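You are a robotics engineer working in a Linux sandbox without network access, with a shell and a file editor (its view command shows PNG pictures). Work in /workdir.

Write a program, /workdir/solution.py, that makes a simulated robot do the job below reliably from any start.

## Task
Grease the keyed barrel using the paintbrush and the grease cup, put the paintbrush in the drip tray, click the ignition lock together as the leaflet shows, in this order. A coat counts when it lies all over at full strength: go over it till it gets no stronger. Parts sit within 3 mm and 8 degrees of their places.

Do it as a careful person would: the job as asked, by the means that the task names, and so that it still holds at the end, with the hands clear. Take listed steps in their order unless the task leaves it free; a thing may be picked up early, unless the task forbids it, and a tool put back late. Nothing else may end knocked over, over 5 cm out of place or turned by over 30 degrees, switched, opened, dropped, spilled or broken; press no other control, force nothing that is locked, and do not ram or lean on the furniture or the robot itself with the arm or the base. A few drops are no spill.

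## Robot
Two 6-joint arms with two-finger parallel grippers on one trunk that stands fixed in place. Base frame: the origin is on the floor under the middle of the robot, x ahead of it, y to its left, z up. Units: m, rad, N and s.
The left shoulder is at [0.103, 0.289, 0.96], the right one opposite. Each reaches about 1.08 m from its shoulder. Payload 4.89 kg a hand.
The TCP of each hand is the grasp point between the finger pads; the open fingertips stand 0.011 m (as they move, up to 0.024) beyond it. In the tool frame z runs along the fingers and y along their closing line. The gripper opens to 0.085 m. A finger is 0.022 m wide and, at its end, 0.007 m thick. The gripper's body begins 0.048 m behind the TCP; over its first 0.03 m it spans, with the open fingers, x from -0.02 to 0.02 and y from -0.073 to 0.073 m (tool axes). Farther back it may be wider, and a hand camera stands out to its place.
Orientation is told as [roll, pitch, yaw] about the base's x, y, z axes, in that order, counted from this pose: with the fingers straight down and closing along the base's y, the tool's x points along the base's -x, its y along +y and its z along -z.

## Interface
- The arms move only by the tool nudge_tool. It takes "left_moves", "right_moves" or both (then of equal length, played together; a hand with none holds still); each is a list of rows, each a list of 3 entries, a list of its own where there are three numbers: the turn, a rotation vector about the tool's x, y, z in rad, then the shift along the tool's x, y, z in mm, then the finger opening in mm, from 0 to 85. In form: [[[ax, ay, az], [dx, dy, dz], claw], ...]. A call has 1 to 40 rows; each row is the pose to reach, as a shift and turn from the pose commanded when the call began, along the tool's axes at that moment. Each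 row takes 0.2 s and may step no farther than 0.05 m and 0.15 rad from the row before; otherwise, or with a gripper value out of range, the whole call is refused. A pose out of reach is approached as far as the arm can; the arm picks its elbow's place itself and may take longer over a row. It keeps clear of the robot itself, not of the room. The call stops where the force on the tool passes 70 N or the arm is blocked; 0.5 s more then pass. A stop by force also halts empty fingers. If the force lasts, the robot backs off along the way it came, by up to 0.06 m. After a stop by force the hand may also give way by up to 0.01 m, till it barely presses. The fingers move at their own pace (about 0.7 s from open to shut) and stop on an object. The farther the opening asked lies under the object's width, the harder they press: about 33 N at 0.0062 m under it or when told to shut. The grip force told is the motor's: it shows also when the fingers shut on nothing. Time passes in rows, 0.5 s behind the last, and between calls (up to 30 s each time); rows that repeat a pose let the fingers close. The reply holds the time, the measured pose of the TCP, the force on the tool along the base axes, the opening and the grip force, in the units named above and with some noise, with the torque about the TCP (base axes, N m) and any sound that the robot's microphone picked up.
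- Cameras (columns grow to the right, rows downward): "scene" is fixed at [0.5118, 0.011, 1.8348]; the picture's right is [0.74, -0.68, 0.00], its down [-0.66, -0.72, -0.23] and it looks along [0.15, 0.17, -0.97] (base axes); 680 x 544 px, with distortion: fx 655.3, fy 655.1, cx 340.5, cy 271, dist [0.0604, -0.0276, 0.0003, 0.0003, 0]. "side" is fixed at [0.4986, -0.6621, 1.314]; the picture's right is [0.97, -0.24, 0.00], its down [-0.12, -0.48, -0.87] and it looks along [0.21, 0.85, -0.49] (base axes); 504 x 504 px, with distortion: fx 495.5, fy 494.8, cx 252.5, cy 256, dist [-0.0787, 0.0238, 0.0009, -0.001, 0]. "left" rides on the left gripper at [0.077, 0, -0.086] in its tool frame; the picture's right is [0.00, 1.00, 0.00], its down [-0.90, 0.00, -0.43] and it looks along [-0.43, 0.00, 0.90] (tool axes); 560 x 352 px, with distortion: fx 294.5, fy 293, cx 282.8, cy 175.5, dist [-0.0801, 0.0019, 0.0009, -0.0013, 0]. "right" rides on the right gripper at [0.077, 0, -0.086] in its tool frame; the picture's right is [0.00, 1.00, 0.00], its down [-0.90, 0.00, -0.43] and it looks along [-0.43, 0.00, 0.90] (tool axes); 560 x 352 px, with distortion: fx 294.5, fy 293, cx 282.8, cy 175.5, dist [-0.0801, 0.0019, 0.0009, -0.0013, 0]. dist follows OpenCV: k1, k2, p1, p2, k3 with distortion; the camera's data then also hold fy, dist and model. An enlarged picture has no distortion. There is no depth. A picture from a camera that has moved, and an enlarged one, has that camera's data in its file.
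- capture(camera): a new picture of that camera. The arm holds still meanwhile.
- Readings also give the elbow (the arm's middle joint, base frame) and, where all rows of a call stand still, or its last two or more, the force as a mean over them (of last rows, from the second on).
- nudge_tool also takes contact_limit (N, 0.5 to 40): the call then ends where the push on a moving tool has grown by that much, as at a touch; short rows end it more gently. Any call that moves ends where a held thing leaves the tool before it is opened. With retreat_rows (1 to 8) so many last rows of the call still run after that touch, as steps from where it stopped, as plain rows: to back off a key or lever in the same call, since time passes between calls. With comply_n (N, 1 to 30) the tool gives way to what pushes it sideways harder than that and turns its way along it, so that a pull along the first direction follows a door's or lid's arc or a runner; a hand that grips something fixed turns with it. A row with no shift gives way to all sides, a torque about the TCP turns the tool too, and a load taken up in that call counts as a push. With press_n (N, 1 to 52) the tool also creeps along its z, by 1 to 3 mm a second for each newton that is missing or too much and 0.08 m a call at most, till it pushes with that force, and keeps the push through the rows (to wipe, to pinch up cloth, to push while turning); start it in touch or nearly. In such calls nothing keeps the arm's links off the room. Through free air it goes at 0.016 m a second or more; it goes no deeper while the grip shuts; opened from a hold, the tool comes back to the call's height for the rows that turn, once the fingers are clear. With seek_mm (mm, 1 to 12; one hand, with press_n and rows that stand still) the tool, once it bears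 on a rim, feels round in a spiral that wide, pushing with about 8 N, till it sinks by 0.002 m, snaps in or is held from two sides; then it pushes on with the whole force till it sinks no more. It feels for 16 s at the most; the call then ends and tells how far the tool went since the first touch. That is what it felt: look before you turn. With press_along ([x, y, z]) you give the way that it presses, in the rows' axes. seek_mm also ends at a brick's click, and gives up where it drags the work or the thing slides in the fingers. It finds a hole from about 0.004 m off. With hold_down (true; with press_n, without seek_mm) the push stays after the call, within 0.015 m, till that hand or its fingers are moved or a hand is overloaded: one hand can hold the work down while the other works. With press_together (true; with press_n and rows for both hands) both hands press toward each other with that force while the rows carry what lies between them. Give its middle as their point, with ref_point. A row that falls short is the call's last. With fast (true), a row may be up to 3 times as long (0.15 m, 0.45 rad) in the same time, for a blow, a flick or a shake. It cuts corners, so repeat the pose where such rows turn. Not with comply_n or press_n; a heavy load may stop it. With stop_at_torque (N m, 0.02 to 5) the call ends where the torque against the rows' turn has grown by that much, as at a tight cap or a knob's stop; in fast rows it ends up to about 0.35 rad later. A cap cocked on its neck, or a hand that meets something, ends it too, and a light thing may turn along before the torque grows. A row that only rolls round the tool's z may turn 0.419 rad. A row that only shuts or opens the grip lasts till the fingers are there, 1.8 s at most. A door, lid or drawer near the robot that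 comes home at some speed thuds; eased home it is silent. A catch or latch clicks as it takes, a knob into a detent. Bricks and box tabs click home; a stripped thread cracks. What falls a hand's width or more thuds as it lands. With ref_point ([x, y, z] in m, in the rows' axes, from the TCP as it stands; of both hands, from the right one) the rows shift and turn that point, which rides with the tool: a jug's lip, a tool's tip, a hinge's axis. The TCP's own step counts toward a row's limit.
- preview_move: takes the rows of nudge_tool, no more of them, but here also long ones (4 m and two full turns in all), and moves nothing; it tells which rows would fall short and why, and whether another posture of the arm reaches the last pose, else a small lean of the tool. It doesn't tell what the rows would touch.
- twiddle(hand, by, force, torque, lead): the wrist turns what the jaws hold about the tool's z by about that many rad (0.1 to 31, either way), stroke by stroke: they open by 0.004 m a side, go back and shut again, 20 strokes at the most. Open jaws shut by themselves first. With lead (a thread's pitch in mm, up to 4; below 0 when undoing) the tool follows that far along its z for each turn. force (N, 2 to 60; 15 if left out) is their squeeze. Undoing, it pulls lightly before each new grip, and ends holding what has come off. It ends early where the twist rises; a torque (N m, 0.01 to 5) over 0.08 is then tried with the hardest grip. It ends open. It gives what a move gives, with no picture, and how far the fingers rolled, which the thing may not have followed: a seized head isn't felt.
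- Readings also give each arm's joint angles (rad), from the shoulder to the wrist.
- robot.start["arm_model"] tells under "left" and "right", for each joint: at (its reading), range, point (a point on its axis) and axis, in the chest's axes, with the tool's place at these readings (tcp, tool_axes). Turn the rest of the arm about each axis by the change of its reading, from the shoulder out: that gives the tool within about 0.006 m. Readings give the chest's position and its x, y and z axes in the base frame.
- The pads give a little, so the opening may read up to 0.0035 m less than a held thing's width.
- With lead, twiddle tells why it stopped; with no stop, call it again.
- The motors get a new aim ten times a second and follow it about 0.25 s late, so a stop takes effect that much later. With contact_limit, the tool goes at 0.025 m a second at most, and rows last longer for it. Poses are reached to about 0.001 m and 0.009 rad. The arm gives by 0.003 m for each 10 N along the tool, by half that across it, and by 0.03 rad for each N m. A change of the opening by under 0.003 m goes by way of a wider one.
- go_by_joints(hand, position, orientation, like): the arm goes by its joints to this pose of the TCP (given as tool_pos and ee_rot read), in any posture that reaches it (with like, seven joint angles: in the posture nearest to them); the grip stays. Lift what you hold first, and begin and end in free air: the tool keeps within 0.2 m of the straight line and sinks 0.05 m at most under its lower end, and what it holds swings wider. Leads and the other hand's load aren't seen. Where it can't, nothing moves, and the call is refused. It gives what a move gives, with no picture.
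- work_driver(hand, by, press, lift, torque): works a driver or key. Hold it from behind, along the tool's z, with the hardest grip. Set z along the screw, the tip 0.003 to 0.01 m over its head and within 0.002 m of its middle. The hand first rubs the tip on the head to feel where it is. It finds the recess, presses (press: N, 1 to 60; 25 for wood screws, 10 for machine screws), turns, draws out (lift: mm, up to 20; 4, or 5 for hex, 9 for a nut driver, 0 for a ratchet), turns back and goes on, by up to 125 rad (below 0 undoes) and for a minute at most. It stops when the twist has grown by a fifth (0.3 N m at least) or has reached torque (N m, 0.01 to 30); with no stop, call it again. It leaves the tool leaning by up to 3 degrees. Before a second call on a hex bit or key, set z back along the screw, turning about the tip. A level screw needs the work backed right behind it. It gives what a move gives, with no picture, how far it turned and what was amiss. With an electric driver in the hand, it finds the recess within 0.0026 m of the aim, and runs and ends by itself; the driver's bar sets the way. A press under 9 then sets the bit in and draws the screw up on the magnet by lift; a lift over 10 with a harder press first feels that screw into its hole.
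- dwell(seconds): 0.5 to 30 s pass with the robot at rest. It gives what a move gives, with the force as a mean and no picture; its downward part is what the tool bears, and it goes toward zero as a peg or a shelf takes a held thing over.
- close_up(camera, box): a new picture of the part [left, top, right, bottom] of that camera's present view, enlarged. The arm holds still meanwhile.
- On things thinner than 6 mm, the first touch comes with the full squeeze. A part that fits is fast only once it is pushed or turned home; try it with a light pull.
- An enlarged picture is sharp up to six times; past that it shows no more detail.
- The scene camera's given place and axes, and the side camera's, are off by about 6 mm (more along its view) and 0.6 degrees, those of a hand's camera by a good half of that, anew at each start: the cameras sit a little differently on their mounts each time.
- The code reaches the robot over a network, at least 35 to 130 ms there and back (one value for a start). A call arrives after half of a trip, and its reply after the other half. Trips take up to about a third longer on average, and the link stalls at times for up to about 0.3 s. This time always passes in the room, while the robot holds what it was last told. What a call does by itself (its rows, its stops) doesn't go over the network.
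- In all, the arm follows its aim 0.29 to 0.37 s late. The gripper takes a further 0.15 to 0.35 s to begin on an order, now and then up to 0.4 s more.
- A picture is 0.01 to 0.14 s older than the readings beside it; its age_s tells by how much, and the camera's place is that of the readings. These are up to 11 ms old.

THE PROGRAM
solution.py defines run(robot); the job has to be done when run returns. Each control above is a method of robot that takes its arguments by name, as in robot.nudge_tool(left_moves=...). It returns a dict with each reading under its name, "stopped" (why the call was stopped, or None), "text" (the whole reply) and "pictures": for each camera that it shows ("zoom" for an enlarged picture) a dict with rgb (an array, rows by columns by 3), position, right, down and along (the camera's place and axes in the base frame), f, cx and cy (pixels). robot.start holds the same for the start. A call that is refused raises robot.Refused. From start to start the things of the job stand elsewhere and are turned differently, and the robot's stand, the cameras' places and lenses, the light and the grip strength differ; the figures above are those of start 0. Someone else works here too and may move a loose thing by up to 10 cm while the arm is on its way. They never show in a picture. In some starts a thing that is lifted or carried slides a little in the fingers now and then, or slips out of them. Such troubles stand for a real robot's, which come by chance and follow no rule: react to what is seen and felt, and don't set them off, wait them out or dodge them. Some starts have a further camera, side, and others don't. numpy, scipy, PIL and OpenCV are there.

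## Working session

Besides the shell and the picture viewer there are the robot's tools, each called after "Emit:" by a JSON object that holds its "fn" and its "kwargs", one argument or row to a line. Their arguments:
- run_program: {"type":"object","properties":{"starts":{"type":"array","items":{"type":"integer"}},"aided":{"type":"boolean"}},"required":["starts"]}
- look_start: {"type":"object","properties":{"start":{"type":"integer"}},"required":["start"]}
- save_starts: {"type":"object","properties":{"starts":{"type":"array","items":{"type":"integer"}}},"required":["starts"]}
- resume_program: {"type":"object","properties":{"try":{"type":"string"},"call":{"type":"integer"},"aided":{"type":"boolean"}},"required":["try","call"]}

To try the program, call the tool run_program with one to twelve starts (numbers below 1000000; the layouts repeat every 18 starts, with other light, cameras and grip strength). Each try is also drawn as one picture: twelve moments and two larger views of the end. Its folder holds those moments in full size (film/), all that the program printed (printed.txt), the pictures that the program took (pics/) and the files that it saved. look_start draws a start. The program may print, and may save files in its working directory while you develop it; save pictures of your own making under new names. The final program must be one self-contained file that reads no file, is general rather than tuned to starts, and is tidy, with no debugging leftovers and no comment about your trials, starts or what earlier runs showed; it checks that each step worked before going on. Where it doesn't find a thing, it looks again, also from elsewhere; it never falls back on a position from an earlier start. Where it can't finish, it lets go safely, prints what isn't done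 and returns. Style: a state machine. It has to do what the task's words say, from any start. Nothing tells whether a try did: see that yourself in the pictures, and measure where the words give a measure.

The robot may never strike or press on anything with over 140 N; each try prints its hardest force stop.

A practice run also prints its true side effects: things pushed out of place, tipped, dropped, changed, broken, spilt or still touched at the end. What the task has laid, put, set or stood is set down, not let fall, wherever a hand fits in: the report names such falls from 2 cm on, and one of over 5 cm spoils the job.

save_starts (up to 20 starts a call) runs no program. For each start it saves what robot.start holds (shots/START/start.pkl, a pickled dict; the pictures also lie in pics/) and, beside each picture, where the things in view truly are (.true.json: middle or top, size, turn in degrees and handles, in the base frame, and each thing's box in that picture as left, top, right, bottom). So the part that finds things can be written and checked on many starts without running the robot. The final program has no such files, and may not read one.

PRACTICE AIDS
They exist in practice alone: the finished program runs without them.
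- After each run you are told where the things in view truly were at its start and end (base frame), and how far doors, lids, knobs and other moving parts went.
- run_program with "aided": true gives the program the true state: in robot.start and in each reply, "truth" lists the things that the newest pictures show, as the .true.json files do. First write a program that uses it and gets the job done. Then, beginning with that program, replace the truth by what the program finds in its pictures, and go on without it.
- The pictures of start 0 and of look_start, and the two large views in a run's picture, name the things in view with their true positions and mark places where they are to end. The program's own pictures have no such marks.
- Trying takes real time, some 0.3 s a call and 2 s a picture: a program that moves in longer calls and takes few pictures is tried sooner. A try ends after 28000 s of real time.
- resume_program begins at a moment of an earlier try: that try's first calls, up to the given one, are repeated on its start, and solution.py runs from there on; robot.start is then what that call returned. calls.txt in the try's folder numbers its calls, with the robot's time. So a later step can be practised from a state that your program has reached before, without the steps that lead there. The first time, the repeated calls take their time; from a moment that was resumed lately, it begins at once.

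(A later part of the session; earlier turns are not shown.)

```bash
cd /workdir; cat src/00_head.py src/10_arm.py src/20_shapes.py src/30_models.py
```

```text
"""Grease the keyed barrel, lay the brush in the drip tray, click the ignition lock together.

Lengths are in mm, angles in rad, and poses are 4 x 4 matrices in the base frame.
"""
import itertools
import math
import re
from contextlib import suppress
from dataclasses import dataclass
from enum import Enum, auto
from functools import cached_property, lru_cache, reduce

import cv2
import numpy as np
from scipy.linalg import block_diag
from scipy.spatial.transform import Rotation

DEG = np.pi / 180
UP = np.array([0.0, 0.0, 1.0])


class Trouble(Exception):
    """A step did not work out."""


# ---------------------------------------------------------------- geometry

def unit(v):
    v = np.asarray(v, float)
    return v / np.sqrt((v * v).sum(axis=-1, keepdims=True) + 1e-24)


def norm(v):
    return math.hypot(*v)


def cross(a, b):
    return np.array([a[1] * b[2] - a[2] * b[1], a[2] * b[0] - a[0] * b[2], a[0] * b[1] - a[1] * b[0]])


def wrap(angle):
    return (angle + np.pi) % (2 * np.pi) - np.pi


def turn(vector):
    return cv2.Rodrigues(np.asarray(vector, float))[0]


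def turn_vector(R):
    return Rotation.from_matrix(R[:3, :3]).as_rotvec()


def spin(angle):
    return turn(UP * angle)


def swing(a, b):
    """The shortest rotation that takes direction a to direction b."""
    return turn(unit(cross(a, b)) * angle_between(a, b))


def angle_between(a, b):
    return math.atan2(norm(cross(a, b)), np.dot(a, b))


def level(angle):
    return np.array([math.cos(angle), math.sin(angle), 0.0])


def bearing(v):
    return math.atan2(v[1], v[0])


def frame(position=(0, 0, 0), R=np.eye(3)):
    T = np.eye(4)
    T[:3, :3], T[:3, 3] = R, position
    return T


def inverse(T):
    return frame(-T[:3, :3].T @ T[:3, 3], T[:3, :3].T)


def carry(T, points):
    return np.asarray(points, float) @ T[:3, :3].T + T[:3, 3]


def shifted(T, offset):
    return frame(T[:3, 3] + offset, T[:3, :3])


def nudged(T, step):
    """T turned about its own origin by step[3:] and shifted by step[:3]."""
    return frame(T[:3, 3] + step[:3], turn(step[3:]) @ T[:3, :3])


def difference(T, start):
    """The step that nudges start onto T."""
    return np.r_[T[:3, 3] - start[:3, 3], turn_vector(T[:3, :3] @ start[:3, :3].T)]


def stiffness(shift, tilt, yaw, height=None):
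    """The prior of a pose that is known to within these spreads."""
    return np.diag(np.array([shift, shift, height or shift, tilt, tilt, yaw], float) ** -2.0)

# ---------------------------------------------------------------- arms

FINGERS_DOWN = np.diag([-1.0, 1.0, -1.0])
ROLL_RANGE = 166 * DEG
REACH_SPARE = 9.0
WIDE = 85.0
GIVE = np.array([0.15, 0.15, 0.3])      # mm for each newton along the tool's axes


def tip_length(opening):
    """How far the fingertips stand beyond the TCP."""
    return np.interp(opening, [0, 15, 30, 50, 68, 85], [24.0, 24.1, 23.5, 20.9, 16.9, 10.9])


def hand_axes(yaw, lean=0.0, towards=0.0):
    """Fingers down at this yaw, then swung by lean so that they point towards a bearing."""
    return turn(level(towards - np.pi / 2) * lean) @ spin(yaw) @ FINGERS_DOWN


@dataclass
class Load:
    """What a hand holds, where it sits in the tool's frame, and how it is held."""
    thing: "Thing"
    seat: np.ndarray
    grip: "Grip"


class Arm:
    """One arm: its readings, its reach and its moves."""

    def __init__(self, rig, side):
        self.rig, self.side = rig, side
        model = rig.robot.start["arm_model"][side]
        joints = 1000 * np.array(model["point"])
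        across = np.array(model["axis"][1])
        self.shoulder = joints[0] + 1000 * np.array(rig.readings["chest position"])
        self.offset = float((joints[6] - joints[0]) @ across)
        flat = joints - np.outer(joints @ across, across)
        self.span = norm(flat[3] - flat[1]) + norm(flat[4] - flat[3])
        wrist = joints[5] + across * ((joints[6] - joints[5]) @ across)
        self.wrist_link = abs(float((joints[6] - joints[5]) @ model["axis"][5]))
        self.hand_length = float((1000 * np.array(model["tcp"]) - wrist) @ model["tool_axes"][2])
        self.outward = np.sign(self.shoulder[1])
        self.rest = frame(self.shoulder + (340, 140 * self.outward, 60), hand_axes(20 * DEG * self.outward))
        self.aim, self.jaw, self.load = self.pose, min(WIDE, self.opening), None
        self.clicked = False

    def reading(self, name):
        return np.array(self.rig.readings[f"{self.side}_{name}"], float)

    @property
    def pose(self):
        axes = Rotation.from_euler("xyz", self.reading("ee_rot")).as_matrix() @ FINGERS_DOWN
        return frame(1000 * self.reading("tool_pos"), axes)

    @property
    def opening(self):
        return 1000 * float(self.reading("gripper_width"))

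    @property
    def carried(self):
        return self.pose @ self.load.seat

    def wrist(self, T):
        """For a hand pose: the middle of the wrist, the link that leads to it, and the bearing of the arm."""
        middle = T[:3, 3] - self.hand_length * T[:3, 2]
        out = middle - self.shoulder
        heading = bearing(out) - math.asin(max(-1.0, min(1.0, self.offset / norm(out[:2]))))
        return middle, unit(cross(T[:3, 2], level(heading + np.pi / 2))), heading

    def joints(self, T):
        """The middles of the three wrist joints."""
        middle, link, heading = self.wrist(T)
        second = middle - self.wrist_link * link
        return np.array([middle, second, second - self.offset * level(heading + np.pi / 2)])

    def spare(self, T):
        """How much reach is left at a hand pose."""
        stretch = norm(self.joints(T)[2] - self.shoulder)
        return min(self.span - stretch, stretch - 220)

    def roll(self, T):
        link = self.wrist(T)[1]
        return math.atan2(-T[:3, 1] @ link, -T[:3, 0] @ link)

    def reaches(self, T):
        return self.spare(T) > REACH_SPARE and abs(self.roll(T)) < ROLL_RANGE

    def heading(self, point):
        return self.wrist(frame(point, FINGERS_DOWN))[2]

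    def balls(self, T):
        """Middles and radii of balls that cover the hand, its load, the wrist and the forearm at a hand pose."""
        joints = self.joints(T)
        forearm = joints[2] + np.outer((90, 180), unit(self.shoulder + 300 * UP - joints[2]))
        middles = [carry(T, [(0, 0, -5), (0, 0, -65), (80, 0, -100), (0, 0, -150)]), joints, forearm]
        radii = [40, 72, 30, 48, 55, 55, 60, 60, 60]
        if self.load:
            middles.append(carry(T @ self.load.seat, np.outer(np.linspace(0, self.load.thing.shape.high[2], 6), UP)))
            radii += [10] * 6
        return np.vstack(middles), np.array(radii)

    def room(self, T, other):
        """About how far this arm, at a hand pose, stays from the other arm as that stands."""
        (own, own_radii), (others, other_radii) = self.balls(T), other.balls(other.aim)
        return float((np.linalg.norm(own[:, None] - others, axis=2) - own_radii[:, None] - other_radii).min())

    def split(self, T):
        """Position, lean vector and a yaw that is unwrapped as the wrist can take it."""
        lean = swing(-UP, T[:3, 2])
        yaw, near = bearing(-(lean.T @ T[:3, 0])), self.wrist(T)[2] + self.roll(T)
        return np.r_[T[:3, 3], turn_vector(lean), near + wrap(yaw - near)]

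    @staticmethod
    def join(v):
        return frame(v[:3], turn(v[3:6]) @ spin(v[6]) @ FINGERS_DOWN)

    def steps(self, way, step, swivel=0.14):
        """Poses, a step or a swivel apart, from the present aim through the poses of the way."""
        poses, last = [], self.split(self.aim)
        for goal in map(self.split, way):
            change = goal - last
            count = max(1, math.ceil(max(norm(change[:3]) / step, (norm(change[3:6]) + abs(change[6])) / swivel)))
            poses += [self.join(last + change * k / count) for k in range(1, count + 1)]
            last = goal
        return poses

    def drawn_in(self, T):
        """The pose drawn towards the shoulder as far as the reach needs."""
        for _ in range(30):
            if self.spare(T) > REACH_SPARE / 2:
                break
            T = shifted(T, -4 * level(bearing(T[:3, 3] - self.shoulder)))
        return T

    def send(self, poses, **options):
        """Runs the poses as the rows of one call, listens for a click, and tells why it was stopped, if it was."""
        local = [inverse(self.aim) @ T for T in poses]
        rows = [[turn_vector(T).tolist(), T[:3, 3].tolist(), float(self.jaw)] for T in local]
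        reply = self.rig.call("nudge_tool", **{self.side + "_moves": rows}, **options)
        self.aim = self.pose
        self.clicked |= bool(re.search(r"heard:.*(snap|click)", reply["text"]))
        self.rig.check_loads()
        return reply["stopped"]

    def play(self, poses, **options):
        """Runs through the poses. Tells whether a touch ended that; any other hitch is a Trouble."""
        for first in range(0, len(poses), 40):
            batch = poses[first:first + 40]
            stopped = self.send(batch, **options)
            error = difference(self.pose, batch[-1])
            if stopped and "contact_limit" in options:
                return True
            if stopped or norm(error[:3]) > 8:
                raise Trouble(f"the {self.side} arm did not arrive: {stopped or 'it fell short'}")
            if norm(error[:3]) < 3 and norm(error[3:]) < 0.03:
                self.aim = nudged(batch[-1], 0.25 * error)
        return False

    def move(self, *way, step=45.0, **options):
        return self.play(self.steps(way, step), **options)

    def feel(self, goal, limit, step=2.0):
        """Creeps towards the goal; tells whether it touched something on the way."""
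        return self.move(goal, step=step, contact_limit=limit)

    def press(self, way, force, rows=5, **options):
        self.send([self.aim] * rows, press_n=force, press_along=(way @ self.aim[:3, :3]).tolist(), **options)

    def ease(self):
        """Backs off till the hand barely presses."""
        for _ in range(3):
            force, axes = self.reading("ft_force"), self.aim[:3, :3]
            if norm(force) < 3:
                break
            self.send([shifted(self.aim, axes @ (GIVE * (force @ axes)))] * 3)

    def settle(self, goal):
        """Small corrections till the measured pose is near the goal."""
        for _ in range(2):
            error = difference(goal, self.pose)
            if norm(error[:3]) < 0.7:
                break
            self.move(nudged(self.aim, 0.7 * error))

    def set_jaw(self, opening):
        """Opens or shuts the fingers and waits till they are at rest."""
        self.jaw = opening
        self.play([self.aim])
        for _ in range(3):
            last = self.opening
            self.play([self.aim])
            if abs(self.opening - last) < 0.6:
                break

# ---------------------------------------------------------------- shapes

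def line_samples(a, b, pitch):
    """Points and tangents along a straight edge."""
    a, b = np.asarray(a, float), np.asarray(b, float)
    count = int(round(norm(b - a) / pitch))
    return np.hstack([a + np.outer(np.arange(count) + 0.5, b - a) / max(count, 1), np.tile(unit(b - a), (count, 1))])


def arc_samples(centre, radius, first, sweep, pitch):
    """Points and tangents along a level arc."""
    count = int(round(radius * sweep / pitch))
    angles = first + sweep * (np.arange(count) + 0.5) / max(count, 1)
    c, s = np.cos(angles), np.sin(angles)
    return np.c_[centre + radius * np.c_[c, s, 0 * c], -s, c, 0 * c]


@dataclass
class Round:
    """An upright cylinder, or a cone if it has another radius at its top."""
    radius: float
    low: float
    high: float
    top: float = None
    at: tuple = (0.0, 0.0)

    def radius_at(self, z):
        if self.top is None:
            return self.radius
        return self.radius + (self.top - self.radius) * np.clip((z - self.low) / (self.high - self.low), 0, 1)

    def bounds(self):
        r = max(self.radius, self.top or 0)
        return [self.at[0] - r, self.at[1] - r, self.low], [self.at[0] + r, self.at[1] + r, self.high]

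    def distance(self, p):
        across = np.sqrt((p[0] - self.at[0]) ** 2 + (p[1] - self.at[1]) ** 2) - self.radius_at(p[2])
        return np.maximum(across, np.maximum(self.low - p[2], p[2] - self.high))

    def edges(self, pitch):
        return np.vstack([arc_samples([*self.at, z], self.radius_at(z), 0, 2 * np.pi, pitch)
                          for z in {self.low, self.high}])

    def flanks(self, eye, pitch):
        """The two lines at which the wall turns away from the eye."""
        foot = np.array([*self.at, 0.0])
        half = np.arccos(self.radius / max(self.radius, norm((eye - foot)[:2])))
        ways = [level(bearing(eye - foot) + sign * half) for sign in (1, -1)]
        ends = [[foot + self.radius_at(z) * way + z * UP for z in (self.low, self.high)] for way in ways]
        return np.vstack([line_samples(a, b, pitch) for a, b in ends])


class Block:
    """A box between pairs of x, y and z; its corners are rounded about the given axis."""

    def __init__(self, x, y, z, rounded=0.5, axis=2):
        self.limits, self.rounded = np.transpose([x, y, z]).astype(float), rounded
        self.order = np.roll([0, 1, 2], 2 - axis)
        self.back = np.r_[np.argsort(self.order), np.argsort(self.order) + 3]
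        (x0, y0, self.low), (x1, y1, self.high) = self.limits[:, self.order] + np.outer([1, -1], [rounded, rounded, 0])
        self.corners = np.array([(x1, y1, 0), (x0, y1, 0), (x0, y0, 0), (x1, y0, 0)])

    def bounds(self):
        return self.limits

    def distance(self, p):
        low, high = self.limits.tolist()
        a, b, c = (np.maximum(low[k] - p[k], p[k] - high[k]) for k in self.order)
        corner = np.sqrt(np.maximum(a + self.rounded, 0) ** 2 + np.maximum(b + self.rounded, 0) ** 2)
        return np.maximum(np.where(corner > 0, corner - self.rounded, np.maximum(a, b)), c)

    def edges(self, pitch):
        samples = []
        for z, k in itertools.product({self.low, self.high}, range(4)):
            out, corner = self.rounded * level(k * np.pi / 2), self.corners[k] + z * UP
            samples += [line_samples(self.corners[k - 1] + z * UP + out, corner + out, pitch),
                        arc_samples(corner, self.rounded, k * np.pi / 2, np.pi / 2, pitch)]
        return np.vstack(samples)[:, self.back]

    def flanks(self, eye, pitch):
        """The two corners at which the wall turns away from the eye."""
        sight, samples = bearing(eye[self.order] - self.corners.mean(axis=0)), []
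        for side in (sight + np.pi / 2, sight - np.pi / 2):
            foot = self.corners[int(side // (np.pi / 2)) % 4] + self.rounded * level(side)
            samples.append(line_samples(foot + self.low * UP, foot + self.high * UP, pitch))
        return np.vstack(samples)[:, self.back]


class Shape:
    """A body made of solids less hollows, with marks drawn on it."""
    SIGHT = np.geomspace(1.0, 70.0, 22)[:, None, None]

    def __init__(self, solids, hollows=(), marks=(), pitch=1.3):
        self.solids, self.hollows, self.marks, self.pitch = solids, hollows, marks, pitch
        samples = np.vstack([piece.edges(pitch) for piece in (*solids, *hollows)])
        self.samples = np.vstack([samples[self.on_corner(samples)]] + [m.edges(pitch) for m in marks])
        corners = np.vstack([piece.bounds() for piece in solids])
        self.low, self.high = corners.min(axis=0), corners.max(axis=0)
        self.middle, self.radius = (self.low + self.high) / 2, norm(self.high - self.low) / 2

    @cached_property
    def body(self):
        """Points spread through the inside."""
        axes = (np.arange(a + 0.4, b, 1.5 * self.pitch) for a, b in zip(self.low, self.high))
        grid = np.stack(np.meshgrid(*axes), axis=-1).reshape(-1, 3)
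        return grid[self.distance(grid) < 0]

    @cached_property
    def skin(self):
        """Points on the edges and along the walls."""
        walls = [piece.flanks(1e4 * level(angle), 4 * self.pitch)
                 for piece in self.solids for angle in np.arange(4) * np.pi / 4]
        return np.vstack([self.samples] + walls)[:, :3]

    def distance(self, points):
        """About how far the points lie outside the body."""
        p = np.ascontiguousarray(np.moveaxis(points, -1, 0), np.float32)
        outside = reduce(np.minimum, (piece.distance(p) for piece in self.solids))
        return reduce(np.maximum, (-piece.distance(p) for piece in self.hollows), outside)

    def on_corner(self, samples):
        first = unit(np.cross(samples[:, 3:], np.where(abs(samples[:, 5:]) > 0.5, level(0), UP)))
        second = np.cross(samples[:, 3:], first)
        angles = (np.arange(16) + 0.5)[:, None, None] * np.pi / 8
        around = samples[:, :3] + 0.3 * (np.cos(angles) * first + np.sin(angles) * second)
        return ~np.isin(np.sum(self.distance(around) < 0, axis=0), (0, 8, 16))

    def hides(self, points, eye, flare=0.0):
        """Whether the lines of sight, which flare by this angle, run into the body."""
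        return (self.distance(points + self.SIGHT * unit(eye - points)) - flare * self.SIGHT[..., 0]).min(axis=0) < -0.2

    def outline(self, eye):
        """Points and tangents of the edges that show from this place in the body's frame."""
        samples = np.vstack([self.samples] + [piece.flanks(eye, self.pitch) for piece in self.solids])
        sight = unit(eye - samples[:, :3])
        broadside = np.abs(np.sum(sight * samples[:, 3:], axis=1)) < 0.95
        samples = samples[broadside & ~self.hides(samples[:, :3], eye)]
        return samples[:, :3], samples[:, 3:]


# ---------------------------------------------------------------- the things of the job

def screws(x, y, z, middle=(0, 0)):
    return [Round(3.6, z, z, at=(middle[0] + a * x, middle[1] + b * y)) for a in (1, -1) for b in (1, -1)]


BENCH_HEIGHT = 740.0

# The fixtures, in the frame of the nest: its origin lies on the bench under the pocket.
SOCKET_AT = (-20.0, -88.7)
NEST = Shape([Block((-46.4, 46.5), (-52.5, 52.5), (0.6, 9.7), 2), Block((-27.2, 25.5), (-25.4, 25.4), (9.7, 18), 5)],
             [Round(16.9, 9.7, 18), Block((-27.2, 0), (-8, 8), (9.7, 18))],
             [Block((31, 40.3), (-31.5, 31.5), (10.3, 10.3))] + screws(39.5, 46, 10.4), pitch=2.0)
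SOCKET = Shape([Block((-48, 8), (-116.2, -61.0), (0, 8), 2), Round(10.6, 8, 21, at=SOCKET_AT)],
               [Round(6.9, 8, 21, at=SOCKET_AT)], screws(21.5, 21.5, 8.3, SOCKET_AT))
BOARDS = Shape([Block((-80, 68), (70, 237), (0, 8), 2), Block((50, 300), (268, 430), (0, 8), 2),
                Block((-144.5, -105), (-150, 18), (0, 8), 2),
                Block((-137, -113), (-8.5, 0.5), (8, 28), 2), Block((-137, -113), (-134, -125), (8, 28), 2)],
               [Block((-132.5, -117.5), (-150, 15), (20.7, 50))],
               screws(67.5, 77, 8.3, (-6, 154)) + screws(13.5, 77.5, 8.3, (-125, -66)), pitch=2.5)
FIXTURES = (NEST, SOCKET, BOARDS)
STATION = Shape(*([piece for shape in FIXTURES for piece in getattr(shape, kind)]
                  for kind in ("solids", "hollows", "marks")), pitch=3.0)

BRUSH_ON_REST = frame((-125, 42, 25), turn([90 * DEG, 0, 0]))

# What the hands keep clear of besides: the bench, the leaflet behind the work and the next station's kit.
TABLE = Shape([Block((-215, 400), (-900, 900), (-30, 0))], pitch=100)
BACKDROP = Shape([Block((0, 600), (-260, 250), (-100, 0))], pitch=100)
BACKDROP_AT = frame((165, 0, 0), turn([0, -58 * DEG, 0]))
NEXT_STATION = Shape([Block((75, 300), (295, 600), (0, 24)), Block((225, 400), (270, 600), (0, 85))], pitch=100)

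# The loose things, each standing on the origin, turned as it is to end.
BASE = Shape([Round(16.2, 0.5, 24), Block((-27.3, -14), (-6.8, 6.8), (1.5, 11.6)),
              Block((-31, -27), (-4, 4), (4.5, 8.5))],
             [Round(11.5, 14, 23), Round(11.5, 23, 24, top=12.5)])
ROTOR = Shape([Round(9.8, 0, 1.9, top=11), Round(11, 1.9, 18)], [Round(6.5, 14, 17), Round(6.5, 17, 18, top=7.5)],
              [Round(11, 5, 5)])
RING = Shape([Round(14, 0, 8)], [Round(11.5, 0, 7.2), Round(11.5, 7.2, 8, top=12.3)])
HOUSING = Shape([Round(19.6, 0, 16.8), Round(12.2, 16.8, 41.6), Block((-7, 7), (-32.3, 32.3), (11, 12.8), 3)],
                [Round(16.8, 0, 13), Round(7.1, 13, 40), Round(7.1, 40, 41.6, top=8.2),
                 Round(3.2, 11, 12.8, at=(0, 26)), Round(3.2, 11, 12.8, at=(0, -26))])
CAP = Shape([Round(15.1, 0, 11)], [Round(12.6, 0, 8), Round(8.1, 8, 9.8), Round(8.1, 9.8, 11, top=9.3)])
BARREL = Shape([Block((-1.6, 1.6), (-3.5, 3.5), (0, 2.5)), Round(5.6, 2.5, 3.8), Round(4.7, 3.8, 5), Round(6.5, 5, 29.6),
                Round(7.4, 29.6, 32.3), Round(7.1, 32.3, 33.7), Block((-4.5, 4.5), (-1, 1), (33.7, 37)),
                Block((-11.1, 11.1), (-2.9, 2.9), (37, 58.8), 5.5, axis=1)])
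CUP = Shape([Round(42, 0, 52, top=44.3)], [Round(42, 38, 80, top=45.9)], [Round(43.3, 52, 52)], pitch=2.5)
TRAY = Shape([Block((-29, 29), (-149, 149), (2, 14), 10)], [Block((-26, 26), (-146, 146), (4, 40), 8)],
             [Block((-26, 26), (-146, 146), (14, 14), 8)], pitch=3.0)
BRUSH = Shape([Round(4.2, 0, 18), Round(4, 18, 48), Round(4.4, 48, 261, top=2.4)], pitch=2.0)


@lru_cache(maxsize=None)
def hand_shape(opening):
    """The gripper with its camera, in the tool's frame."""
    tip, solids = tip_length(opening), []
    for side, (width, inner, outer, back, front) in itertools.product((1, -1), (
            (11, 0, 7, 37, 0), (7.5, 7, 14, 40, 6.5), (14, 1, 32, 56, 39), (14, 1, 42, 72, 56))):
        across = sorted(side * (opening / 2 + np.array([inner, outer])))
        solids.append(Block((-width, width), across, (tip - back, tip - front), 2, axis=1))
    solids += [Block((-20, 20), (-70, 70), (-95, -52), 12, axis=0), Round(38, -200, -100),
               Block((-55, -31), (-18, 18), (-122, -82)), Block((62, 98), (-16, 16), (-126, -82), 12, axis=1)]
    return Shape(solids, pitch=3.5)


UPRIGHT, LYING, INVERTED = 0.0, 90 * DEG, 180 * DEG


@dataclass(eq=False)
class Grip:
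    """A way to hold a thing: across a width, between two heights, at one of some yaws unless it is round there."""
    width: float
    low: float
    high: float
    yaws: np.ndarray = None
    cost: float = 0.0
    roll: float = 0.08          # how far the thing may be turned about the line of the fingers
    play: float = 8.0           # how much wider than the width the fingers come and go

    @property
    def span(self):
        return self.width + self.play

    def yaws_on(self, pose):
        """The yaws to try on a thing at this pose; if any will do, among them those that have the fingers level."""
        return ANY_YAW + bearing(pose[2, :3]) if self.yaws is None else self.yaws


@dataclass(eq=False)
class Thing:
    """A loose thing: how it looks and is held, and where it is believed to be."""
    name: str
    shape: Shape
    colour: tuple               # its tint against that of the bench
    spread: tuple
    period: float = 0.0         # the yaw after which it looks the same; 0 if it is round
    step: float = 20 * DEG      # how far apart the yaws are that a search tries
    usual: tuple = (UPRIGHT,)   # the tilts at which it mostly rests
    rare: tuple = ()
    sure: float = 0.55          # a close look that scores more than this leaves no doubt
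    faintest: float = 0.1       # the least score that it has in the overview where it is
    warm_at: float = None       # a height at which it is redder than as far from its other end
    grips: tuple = ()
    seat: float = None          # the height of its foot in the finished lock
    mate: int = None            # which of the parts guides it there, if not the nest
    thumbs: float = None        # if it clicks home: the opening at which the fingertips can press on its top
    wobble: float = 0.25        # how far it may be tilted against a guess
    clicked: bool = False
    pose: np.ndarray = None
    score: float = 0.0          # that of the sighting which gave the pose
    last_seen: np.ndarray = None    # its pose before it was lost

    @property
    def middle(self):
        return carry(self.pose, self.shape.middle)

    @property
    def points(self):
        return self.shape.skin

    @property
    def snaps(self):
        return self.thumbs is not None

    def lose(self):
        self.last_seen, self.pose = self.pose, None

    def attitudes(self, tilts, roll, slack):
        """The turns that it may have at these tilts: a roll apart about its axis, and with its ends a slack apart."""
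        for tilt in tilts:
            count = max(1, round(2 * np.pi * self.shape.radius * math.sin(tilt) / slack))
            yaws = np.arange(0, max(self.period - DEG, DEG), self.step if count == 1 else roll)
            for heading, yaw in itertools.product(np.arange(count) * 2 * np.pi / count, yaws):
                yield turn(level(heading) * tilt) @ spin(heading + yaw)

    def variants(self, pose):
        """The turns that are near that of a pose, with either end first."""
        step, across = 6 / self.shape.radius, unit(cross(pose[:3, 2], UP))
        pitches = step * np.arange(-int(0.45 / step), int(0.45 / step) + 1)
        yaws = np.arange(0, max(self.period - DEG, DEG), 30 * DEG)
        for pitch, slew, end, yaw in itertools.product(pitches, (-step, 0, step), (0, np.pi), yaws):
            yield turn(pitch * across + slew * UP) @ pose[:3, :3] @ turn([end, 0, 0]) @ spin(yaw)

    def placed(self, middle, attitude):
        return frame(middle - attitude @ self.shape.middle, attitude)

    def right_way_round(self, pose, views):
        """The pose, turned end for end if the thing's colours say so."""
        def warmth(height):
            found = []
            for view in views:
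                facing = bearing(carry(inverse(pose), view.eye)) + np.linspace(-1, 1, 9)
                points = [self.shape.high[0] * level(angle) + (height + rise) * UP
                          for angle in facing for rise in (-1, 0, 1)]
                found.append(tint(view.colours(carry(pose, points))) @ (0, 1, -1))
            return np.mean(found)

        length = self.shape.high[2]
        if self.warm_at is not None and warmth(length - self.warm_at) > warmth(self.warm_at) + 0.03:
            return pose @ frame(length * UP, turn([np.pi, 0, 0]))
        return pose


ANY_YAW = np.arange(0, 360, 15) * DEG
FACETS = np.arange(11.25, 360, 22.5) * DEG
KEY_FLATS = Grip(6.4, 38, 58, np.array([0, 180]) * DEG, roll=0.008)
KEY_EDGES = Grip(22.6, 42, 53, np.array([90, 270]) * DEG, cost=1.0)
BARREL_SIDES = Grip(13.6, 10, 28, cost=1.0, play=17.0)
HANDLE = Grip(8.0, 83, 110)
HANDLE_MIDDLE = Grip(7.6, 110, 160)


def lock_parts():
    """The parts in the order of the leaflet."""
    return [
        Thing("switch base", BASE, (-1.15, 0.1, 0.13), (0.5, 0.09, 0.12), 360 * DEG,
              rare=(LYING, INVERTED), grips=(Grip(32.4, 1, 24, FACETS),), seat=10),
        Thing("contact rotor", ROTOR, (0.2, 0.13, 0.06), (0.4, 0.06, 0.06), usual=(UPRIGHT, LYING),
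              rare=(INVERTED,), sure=0.6, warm_at=3.5, grips=(Grip(22, 2, 18),), seat=24, mate=0),
        Thing("detent ring", RING, (-0.3, 0.3, -0.65), (0.5, 0.17, 0.45),
              rare=(LYING, INVERTED), sure=0.66, grips=(Grip(28, 0, 8),), seat=34, mate=1),
        Thing("ignition housing", HOUSING, (-0.3, 0.06, 0.12), (0.9, 0.05, 0.06), 180 * DEG, sure=0.52,
              rare=(LYING, INVERTED), grips=(Grip(24.4, 17, 41.5, FACETS), Grip(39.2, 0, 16.5, FACETS, cost=1.5)),
              seat=29, mate=0, thumbs=14),
        Thing("face cap", CAP, (-0.1, 0.12, 0.06), (0.8, 0.06, 0.06),
              rare=(LYING, INVERTED), sure=0.62, grips=(Grip(30.2, 0, 11),), seat=63, mate=3, thumbs=18),
        Thing("keyed barrel", BARREL, (-0.85, 0.07, 0.1), (0.5, 0.08, 0.1), 180 * DEG,
              usual=(UPRIGHT, LYING), sure=0.45, grips=(KEY_FLATS, KEY_EDGES, BARREL_SIDES), seat=39, mate=3, thumbs=0)]


def grease_kit():
    """The cup, the tray and the brush."""
    return [
        Thing("grease cup", CUP, (-0.75, 0.22, -0.65), (0.6, 0.25, 0.5), faintest=0.4, wobble=0.002),
        Thing("drip tray", TRAY, (-0.05, 0.09, 0.1), (0.6, 0.06, 0.07), 180 * DEG, 3 * DEG, faintest=0.4, wobble=0.002),
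        Thing("paintbrush", BRUSH, (-0.1, 0.33, -1.1), (0.5, 0.2, 0.7), usual=(LYING,), sure=0.6,
              faintest=0.25, warm_at=226, grips=(HANDLE,), wobble=0.015)]
```

```bash
cd /workdir; cat src/40_vision.py src/45_rig.py
```

```text
# ---------------------------------------------------------------- pictures

FINE = (2, 1.3, 0.8, 0.6, 0.6)      # how far a fit that starts close looks for edges, round by round
VIEW_ERROR = 0.6                    # by about this much a view is out of place against the others


def camera_pose(picture):
    return frame(1000 * np.array(picture["position"]),
                 np.transpose([picture["right"], picture["down"], picture["along"]]))


def sample(image, pixels):
    flat = np.asarray(pixels, np.float32).reshape(len(pixels), -1, 2)
    values = cv2.remap(image, flat, None, cv2.INTER_LINEAR, borderMode=cv2.BORDER_REPLICATE)
    return values.reshape(*pixels.shape[:-1], -1)


def tint(rgb):
    """Brightness, redness and blueness on a log scale."""
    tone = np.log(rgb + 8)
    return np.stack([tone.mean(axis=-1), tone[..., 0] - tone[..., 1], tone[..., 2] - tone[..., 1]], axis=-1)


def in_sight(points, eye, screens):
    """Which points none of the screens, pairs of shape and pose, hides from the eye."""
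    seen = np.ones(len(points), bool)
    for screen, place in screens:
        seen &= ~screen.hides(carry(inverse(place), points), carry(inverse(place), eye), 0.04)
    return seen


class View:
    """An undistorted picture and the pose of its camera."""

    def __init__(self, picture, pose, distance):
        self.pose, self.f, self.distance = pose, picture["f"], distance
        self.centre = np.array([picture["cx"], picture["cy"]])
        self.rgb = np.asarray(picture["rgb"], np.float32)
        self.size = np.array(self.rgb.shape[1::-1])
        self.tone = cv2.GaussianBlur(np.log(self.rgb + 25), (0, 0), 0.9)
        self.grains = {}

    @property
    def eye(self):
        return self.pose[:3, 3]

    def grain(self, shrink):
        """The direction of the edges, as a vector at twice its angle that saturates with contrast."""
        if shrink not in self.grains:
            tone = cv2.resize(self.tone, None, fx=shrink, fy=shrink, interpolation=cv2.INTER_AREA)
            gx, gy = (cv2.Sobel(tone, -1, dx, 1 - dx, scale=1 / 8) for dx in (1, 0))
            xx, yy, xy = (np.sum(a * b, axis=2) for a, b in ((gx, gx), (gy, gy), (gx, gy)))
            grain = np.dstack([xx - yy, 2 * xy]) / (xx + yy + 0.04 ** 2)[..., None]
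            self.grains[shrink] = cv2.GaussianBlur(grain, (0, 0), 0.8)
        return self.grains[shrink]

    def on_level(self, pixels, height):
        """Where the rays through these pixels meet a level plane."""
        flat = (np.asarray(pixels, float) - self.centre) / self.f
        rays = np.concatenate([flat, np.ones_like(flat[..., :1])], axis=-1) @ self.pose[:3, :3].T
        return self.eye + rays * (height - self.eye[2]) / rays[..., 2:]

    def project(self, points):
        local = carry(inverse(self.pose), points)
        return self.centre + self.f * local[..., :2] / np.maximum(local[..., 2:], 1.0)

    def shows(self, points, margin=3):
        pixels = self.project(points)
        return np.all((pixels > margin) & (pixels < self.size - margin), axis=-1)

    def sees(self, points, screens):
        return self.shows(points) & in_sight(points, self.eye, screens)

    def colours(self, points):
        return sample(self.rgb, self.project(points))

    def blue_spot(self, height, mask=1.0):
        """The middle of the bluest patch, taken to lie at this height; or None if nothing is blue."""
        blueness = tint(cv2.GaussianBlur(self.rgb, (0, 0), 1)) @ (0, -1, 1) * mask
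        pixels = np.argwhere(blueness > max(0.55, 0.65 * blueness.max()))[:, ::-1]
        return self.on_level(np.median(pixels, axis=0), height) if len(pixels) > 5 else None

    def edges(self, shape, pose, screens=()):
        """The shape's edge points in this picture, and the ways across the edges."""
        points, tangents = shape.outline(carry(inverse(pose), self.eye))
        points, tangents = carry(pose, points), tangents @ pose[:3, :3].T
        seen = self.sees(points, screens)
        return points[seen], unit(np.cross(tangents, points - self.eye))[seen]

    def strokes(self, shape, pose, screens=()):
        """The pixels of the shape's edges and the grain that is expected at them."""
        points, across = self.edges(shape, pose, screens)
        pixels = self.project(points)
        normal = unit(self.project(points + 0.1 * across) - pixels)
        return pixels, np.c_[2 * normal[:, 0] ** 2 - 1, 2 * normal.prod(axis=1)]

    def shrink_for(self, shape, coarse=1.0):
        return min(1.0, 2 * self.distance / self.f / shape.pitch / coarse)

    def support(self, shape, pose, screens=()):
        """For each edge point, from -1 to 1, how well the picture bears it out."""
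        pixels, expected = self.strokes(shape, pose, screens)
        if len(pixels) < 10:
            return np.zeros(10)
        shrink = self.shrink_for(shape)
        return np.sum(sample(self.grain(shrink), (pixels + 0.5) * shrink - 0.5) * expected, axis=1)

    def search(self, shape, pose, radius, coarse=1.0, likeness=None, screens=()):
        """The pose slid level, by up to the radius, to where it suits the picture best; and its score.

        The score tells how well the edges agree and, given a map of that, how like the colour is.
        """
        pixels, expected = self.strokes(shape, pose, screens)
        if len(pixels) < 10:
            return pose, 0.0
        shrink, middle = self.shrink_for(shape, coarse), carry(pose, shape.middle)
        room = int(radius * shrink * self.f / norm(middle - self.eye))

        def overlap(image, scale, places, values):
            cells = np.round((places + 0.5) * shrink - 0.5).astype(int)
            low, size = cells.min(axis=0), np.ptp(cells, axis=0) + 1
            template = np.zeros((size[1], size[0], *image.shape[2:]), np.float32)
            np.add.at(template, tuple((cells - low).T[::-1]), values)
            window = cv2.warpAffine(image, np.c_[scale * np.eye(2), room - low], tuple(map(int, size + 2 * room)))
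            return cv2.matchTemplate(window, template, cv2.TM_CCORR) / len(places)

        scores = overlap(self.grain(shrink), 1.0, pixels, expected)
        if likeness is not None:
            scores *= overlap(likeness, shrink, self.project(carry(pose, shape.body)), 1.0)
        _, best, _, cell = cv2.minMaxLoc(scores)
        moved = self.on_level(self.project(middle) + (np.array(cell) - room) / shrink, middle[2])
        return shifted(pose, moved - middle), best

    def match(self, shape, pose, reach, screens=()):
        """For each edge point: the way across, how far off a picture edge lies, and its weight."""
        points, across = self.edges(shape, pose, screens)
        if len(points) == 0:
            return points, across, np.zeros(0), np.zeros(0)
        pixel = norm(points[0] - self.eye) / self.f
        step = max(0.5 * pixel, reach / 24)
        offsets = step * np.arange(-int(reach / step) - 2, int(reach / step) + 3)
        lines = points[:, None] + offsets[:, None] * across[:, None]
        along = unit(np.cross(across, points - self.eye))[:, None] * max(pixel, 0.3)
        tone = sum(sample(self.tone, self.project(lines + k * along)) for k in (-1, 0, 1)) / 3
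        slope = np.linalg.norm(tone[:, 2:] - tone[:, :-2], axis=2) * max(pixel, step) / (2 * step)
        left, middle, right = slope[:, :-2], slope[:, 1:-1], slope[:, 2:]
        strength = np.where((middle >= left) & (middle > right), middle / (middle + 0.06), 0)
        best = np.argmax(strength * np.exp(-1.5 * (offsets[2:-2] / reach) ** 2), axis=1)
        a, b, c, weight = (v[np.arange(len(best)), best] for v in (left, middle, right, strength))
        found = offsets[2:-2][best] + 0.5 * step * (c - a) / np.maximum(2 * b - a - c, 1e-6)
        return points, across, np.where(weight > 0, found, 0), weight ** 2


def overhead(views, low, high, height, scale):
    """One view straight down, between two corners of a level, from views that share their eye."""
    eye = views[0].eye
    xs, ys = np.arange(low[0], high[0], 1 / scale), np.arange(high[1], low[1], -1 / scale)
    ground = np.dstack([*np.meshgrid(xs, ys), np.full((len(ys), len(xs)), height)])
    total, weight = 0.0, 1e-6
    for view in views:
        pixels = view.project(ground)
        inside = np.minimum(pixels, view.size - 1 - pixels).min(axis=2, keepdims=True)
        share = np.clip(inside, 1e-2, 40) ** 2 * view.f ** 4
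        total, weight = total + share * sample(view.rgb, pixels), weight + share
    picture = dict(rgb=total / weight, f=scale * (eye[2] - height),
                   cx=scale * (eye[0] - xs[0]), cy=scale * (ys[0] - eye[1]))
    return View(picture, frame(eye, np.diag([1.0, -1.0, -1.0])), eye[2] - height)


def solve(jacobian, offsets, weights, scale, prior, pull):
    """A robust least-squares step that is drawn towards pull with the prior's stiffness."""
    errors = np.zeros(len(offsets))
    for _ in range(5):
        w = weights / (1 + (errors / scale) ** 2) / max(scale, 0.3) ** 2 / 8
        step = np.linalg.solve(jacobian.T @ (w[:, None] * jacobian) + prior,
                               jacobian.T @ (w * offsets) + prior @ pull)
        errors = offsets - jacobian @ step
    return step


def agreement(offsets, weights, reach):
    return float(np.mean(np.sqrt(weights) * np.exp(-(offsets / (0.6 * reach)) ** 2)))


def grip_stiffness(hand, pose, grip):
    """The prior of a held thing, which slides and pivots on the pads but stays between them."""
    lever = carry(hand, (0, 0, 18)) - pose[:3, 3]
    at_pads = np.block([[np.eye(3), np.cross(np.eye(3), lever).T], [np.zeros((3, 3)), np.eye(3)]])
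    spreads = np.array([2.0, 0.7, 2.0, 0.02, 0.08, grip.roll])
    scaled = np.kron(np.eye(2), hand[:3, :3].T) @ at_pads / spreads[:, None]
    return scaled.T @ scaled


def fit(shape, guess, views, prior, reaches=(4, 3, 2, 1.3, 0.8, 0.6), screens=()):
    """The pose at which the shape lies on the edges in the pictures."""
    pose, errors = guess, np.zeros(3 * len(views))
    shares = np.kron(np.eye(len(views)) - 1 / len(views), np.eye(3)).reshape(len(views), 3, -1)
    prior = block_diag(prior, np.eye(len(errors)) / VIEW_ERROR ** 2)
    for reach in reaches:
        found = []
        for view, share in zip(views, shares):
            points, across, offsets, weights = view.match(shape, shifted(pose, share @ errors), reach, screens)
            found.append((np.hstack([across, np.cross(points - pose[:3, 3], across), across @ share]), offsets, weights))
        jacobian, offsets, weights = (np.concatenate(column) for column in zip(*found))
        if len(offsets) < 10:
            return guess
        step = solve(jacobian, offsets, weights, 0.35 * reach, prior, np.r_[difference(guess, pose), -errors])
        pose, errors = nudged(pose, step[:6]), errors + step[6:]
    return pose


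class Sighting:
    """A pose with the mean and the net sum of the support that some views give it, less any doubt."""

    def __init__(self, shape, pose, views, screens, doubt=0.0):
        support = np.concatenate([view.support(shape, pose, screens) for view in views]) - doubt
        self.pose, self.score, self.evidence = pose, support.mean(), np.sum(support - 0.25)


def best_of(shape, poses, views, screens):
    return max((Sighting(shape, pose, views, screens) for pose in poses), key=lambda seen: seen.evidence)


def meeting(views, points, near):
    """Where the lines of sight through the points, one for each view, meet; as near to a place as they leave free."""
    normal, pull = 0.003 * np.eye(3), np.zeros(3)
    for view, point in zip(views, points):
        ray = unit(point - view.eye)
        across = np.eye(3) - np.outer(ray, ray)
        normal, pull = normal + across, pull + across @ (point - near)
    return near + np.linalg.solve(normal, pull)


def candidates(shape, guesses, views, radius, prior, screens):
    """The likeliest few poses of a shape that lies within the radius of one of the guessed poses."""
    def slid(guess, reach):
        middle = carry(guess, shape.middle)
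        poses, scores = zip(*(view.search(shape, guess, reach, 1.5, screens=screens) for view in views))
        return sum(scores), shifted(guess, meeting(views, [carry(p, shape.middle) for p in poses], middle) - middle)

    for reach, keep in ((radius, 24), (2.5, 4)):
        tried = sorted((slid(guess, reach) for guess in guesses), key=lambda entry: -entry[0])
        guesses = [pose for _, pose in tried[:keep]]
    return [fit(shape, pose, views, prior, screens=screens) for pose in guesses]


def polish(thing, poses, views, prior, screens):
    """The best close fit from these poses; what is not round is also tried turned a little, if the prior lets it."""
    shape = thing.shape
    seen = best_of(shape, [fit(shape, pose, views, prior, FINE, screens) for pose in poses], views, screens)
    axis = seen.pose[:3, 2]
    if thing.period and axis @ prior[3:, 3:] @ axis < 0.025 ** -2:
        turned = best_of(shape, [seen.pose @ frame(R=spin(yaw)) for yaw in np.arange(-6, 7) * 2.5 * DEG], views, screens)
        turned = Sighting(shape, fit(shape, turned.pose, views, prior, FINE, screens), views, screens, 0.005)
        seen = max(seen, turned, key=lambda sighting: sighting.evidence)
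    return seen


def calibrate(views, told, guess):
    """A hand camera's true mount and the nest's pose, from views of it at several hand poses."""
    hands = [view.pose @ inverse(told) for view in views]
    seen = [fit(NEST, view.search(NEST, guess, 20)[0], [view], stiffness(5, 0.005, 0.03)) for view in views]
    prior = np.diag(np.r_[np.diag(stiffness(3.5, 0.006, 0.006)), np.diag(stiffness(20, 0.0003, 0.1))])
    mount, nest = told, guess
    for reach in (2.0, 2.0, 1.3, 1.0, 0.8, 0.6, 0.6):
        found = []
        for view, hand, pose in zip(views, hands, seen):
            points, across, offsets, weights = view.match(NEST, pose, reach)
            expected = carry(view.pose @ inverse(hand @ mount) @ nest @ inverse(pose), points)
            of_mount = np.hstack([across @ hand[:3, :3], np.cross(points - view.eye, across) @ hand[:3, :3]])
            of_nest = np.hstack([across, np.cross(points - pose[:3, 3], across)])
            offsets = offsets + np.sum((points - expected) * across, axis=1)
            found.append((np.hstack([-of_mount, of_nest]), offsets, weights))
        jacobian, offsets, weights = (np.concatenate(column) for column in zip(*found))
        step = solve(jacobian, offsets, weights, 0.35 * reach, prior,
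                     np.r_[difference(told, mount), difference(guess, nest)])
        mount, nest = nudged(mount, step[:6]), nudged(nest, step[6:])
        if reach < 2:
            seen = [view.pose @ inverse(hand @ mount) @ nest for view, hand in zip(views, hands)]
    return mount, nest, agreement(offsets - jacobian @ step, weights, reach)


class Camera:
    """A fixed camera or a hand's camera, used through enlarged pictures."""

    def __init__(self, rig, name, arm=None):
        self.rig, self.name, self.arm = rig, name, arm
        self.lens = rig.robot.start["pictures"][name]
        self.mount = inverse(self.carrier) @ camera_pose(self.lens)
        self.bench_tint = None

    @property
    def carrier(self):
        return self.arm.pose if self.arm else np.eye(4)

    def hand_pose(self, point, distance, axes):
        """The hand pose with these axes that has the point straight ahead of the camera."""
        return frame(point - axes @ carry(self.mount, [0, 0, distance]), axes)

    def faces(self, point):
        """Whether the point is close in front of the camera."""
        local = carry(inverse(self.carrier @ self.mount), point)
        return norm(local) < 450 and angle_between(local, UP) < 36 * DEG

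    def look(self, point, half):
        """A view of what lies within half of the point."""
        local = carry(inverse(self.carrier @ self.mount), point)
        flat = local[:2] / max(local[2], 1.0)
        k1, k2 = self.lens.get("dist", (0, 0))[:2]
        r2 = min(flat @ flat, 1.2)
        middle = [self.lens["cx"], self.lens["cy"]] + self.lens["f"] * flat * (1 + k1 * r2 + k2 * r2 ** 2)
        size = np.array(self.lens["rgb"].shape[1::-1])
        extent = np.clip(half * self.lens["f"] / max(local[2], 1.0) / size[1], 1 / 12, 1 / 2) * size
        middle = np.clip(middle, extent, size - extent)
        box = [int(round(v)) for v in np.r_[middle - extent, middle + extent]]
        picture = self.rig.call("close_up", camera=self.name, box=box)["pictures"]["zoom"]
        return View(picture, self.carrier @ self.mount, norm(local))


class Rig:
    """The robot with its newest readings, its arms and its cameras."""

    def __init__(self, robot):
        self.robot, self.readings = robot, dict(robot.start)
        self.left, self.right = Arm(self, "left"), Arm(self, "right")
        self.arms = (self.left, self.right)
        for arm in self.arms:
            arm.camera = Camera(self, arm.side, arm)
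        self.scene = Camera(self, "scene")

    def other(self, arm):
        return self.left if arm is self.right else self.right

    def holder_of(self, thing):
        return next((arm for arm in self.arms if arm.load and arm.load.thing is thing), None)

    def call(self, name, **arguments):
        try:
            reply = getattr(self.robot, name)(**arguments)
        except self.robot.Refused as refusal:
            raise Trouble(f"{name} was refused: {refusal}") from refusal
        self.readings.update(reply)
        return reply

    def check_loads(self):
        for arm in self.arms:
            if arm.load and arm.opening < 0.5 * arm.load.grip.width:
                thing = arm.load.thing
                fall = carry(arm.carried, thing.shape.middle)[2] - BENCH_HEIGHT - 20
                thing.last_seen, arm.load = shifted(arm.carried, -fall * UP), None
                raise Trouble(f"the {thing.name} slipped out of the {arm.side} hand")
```

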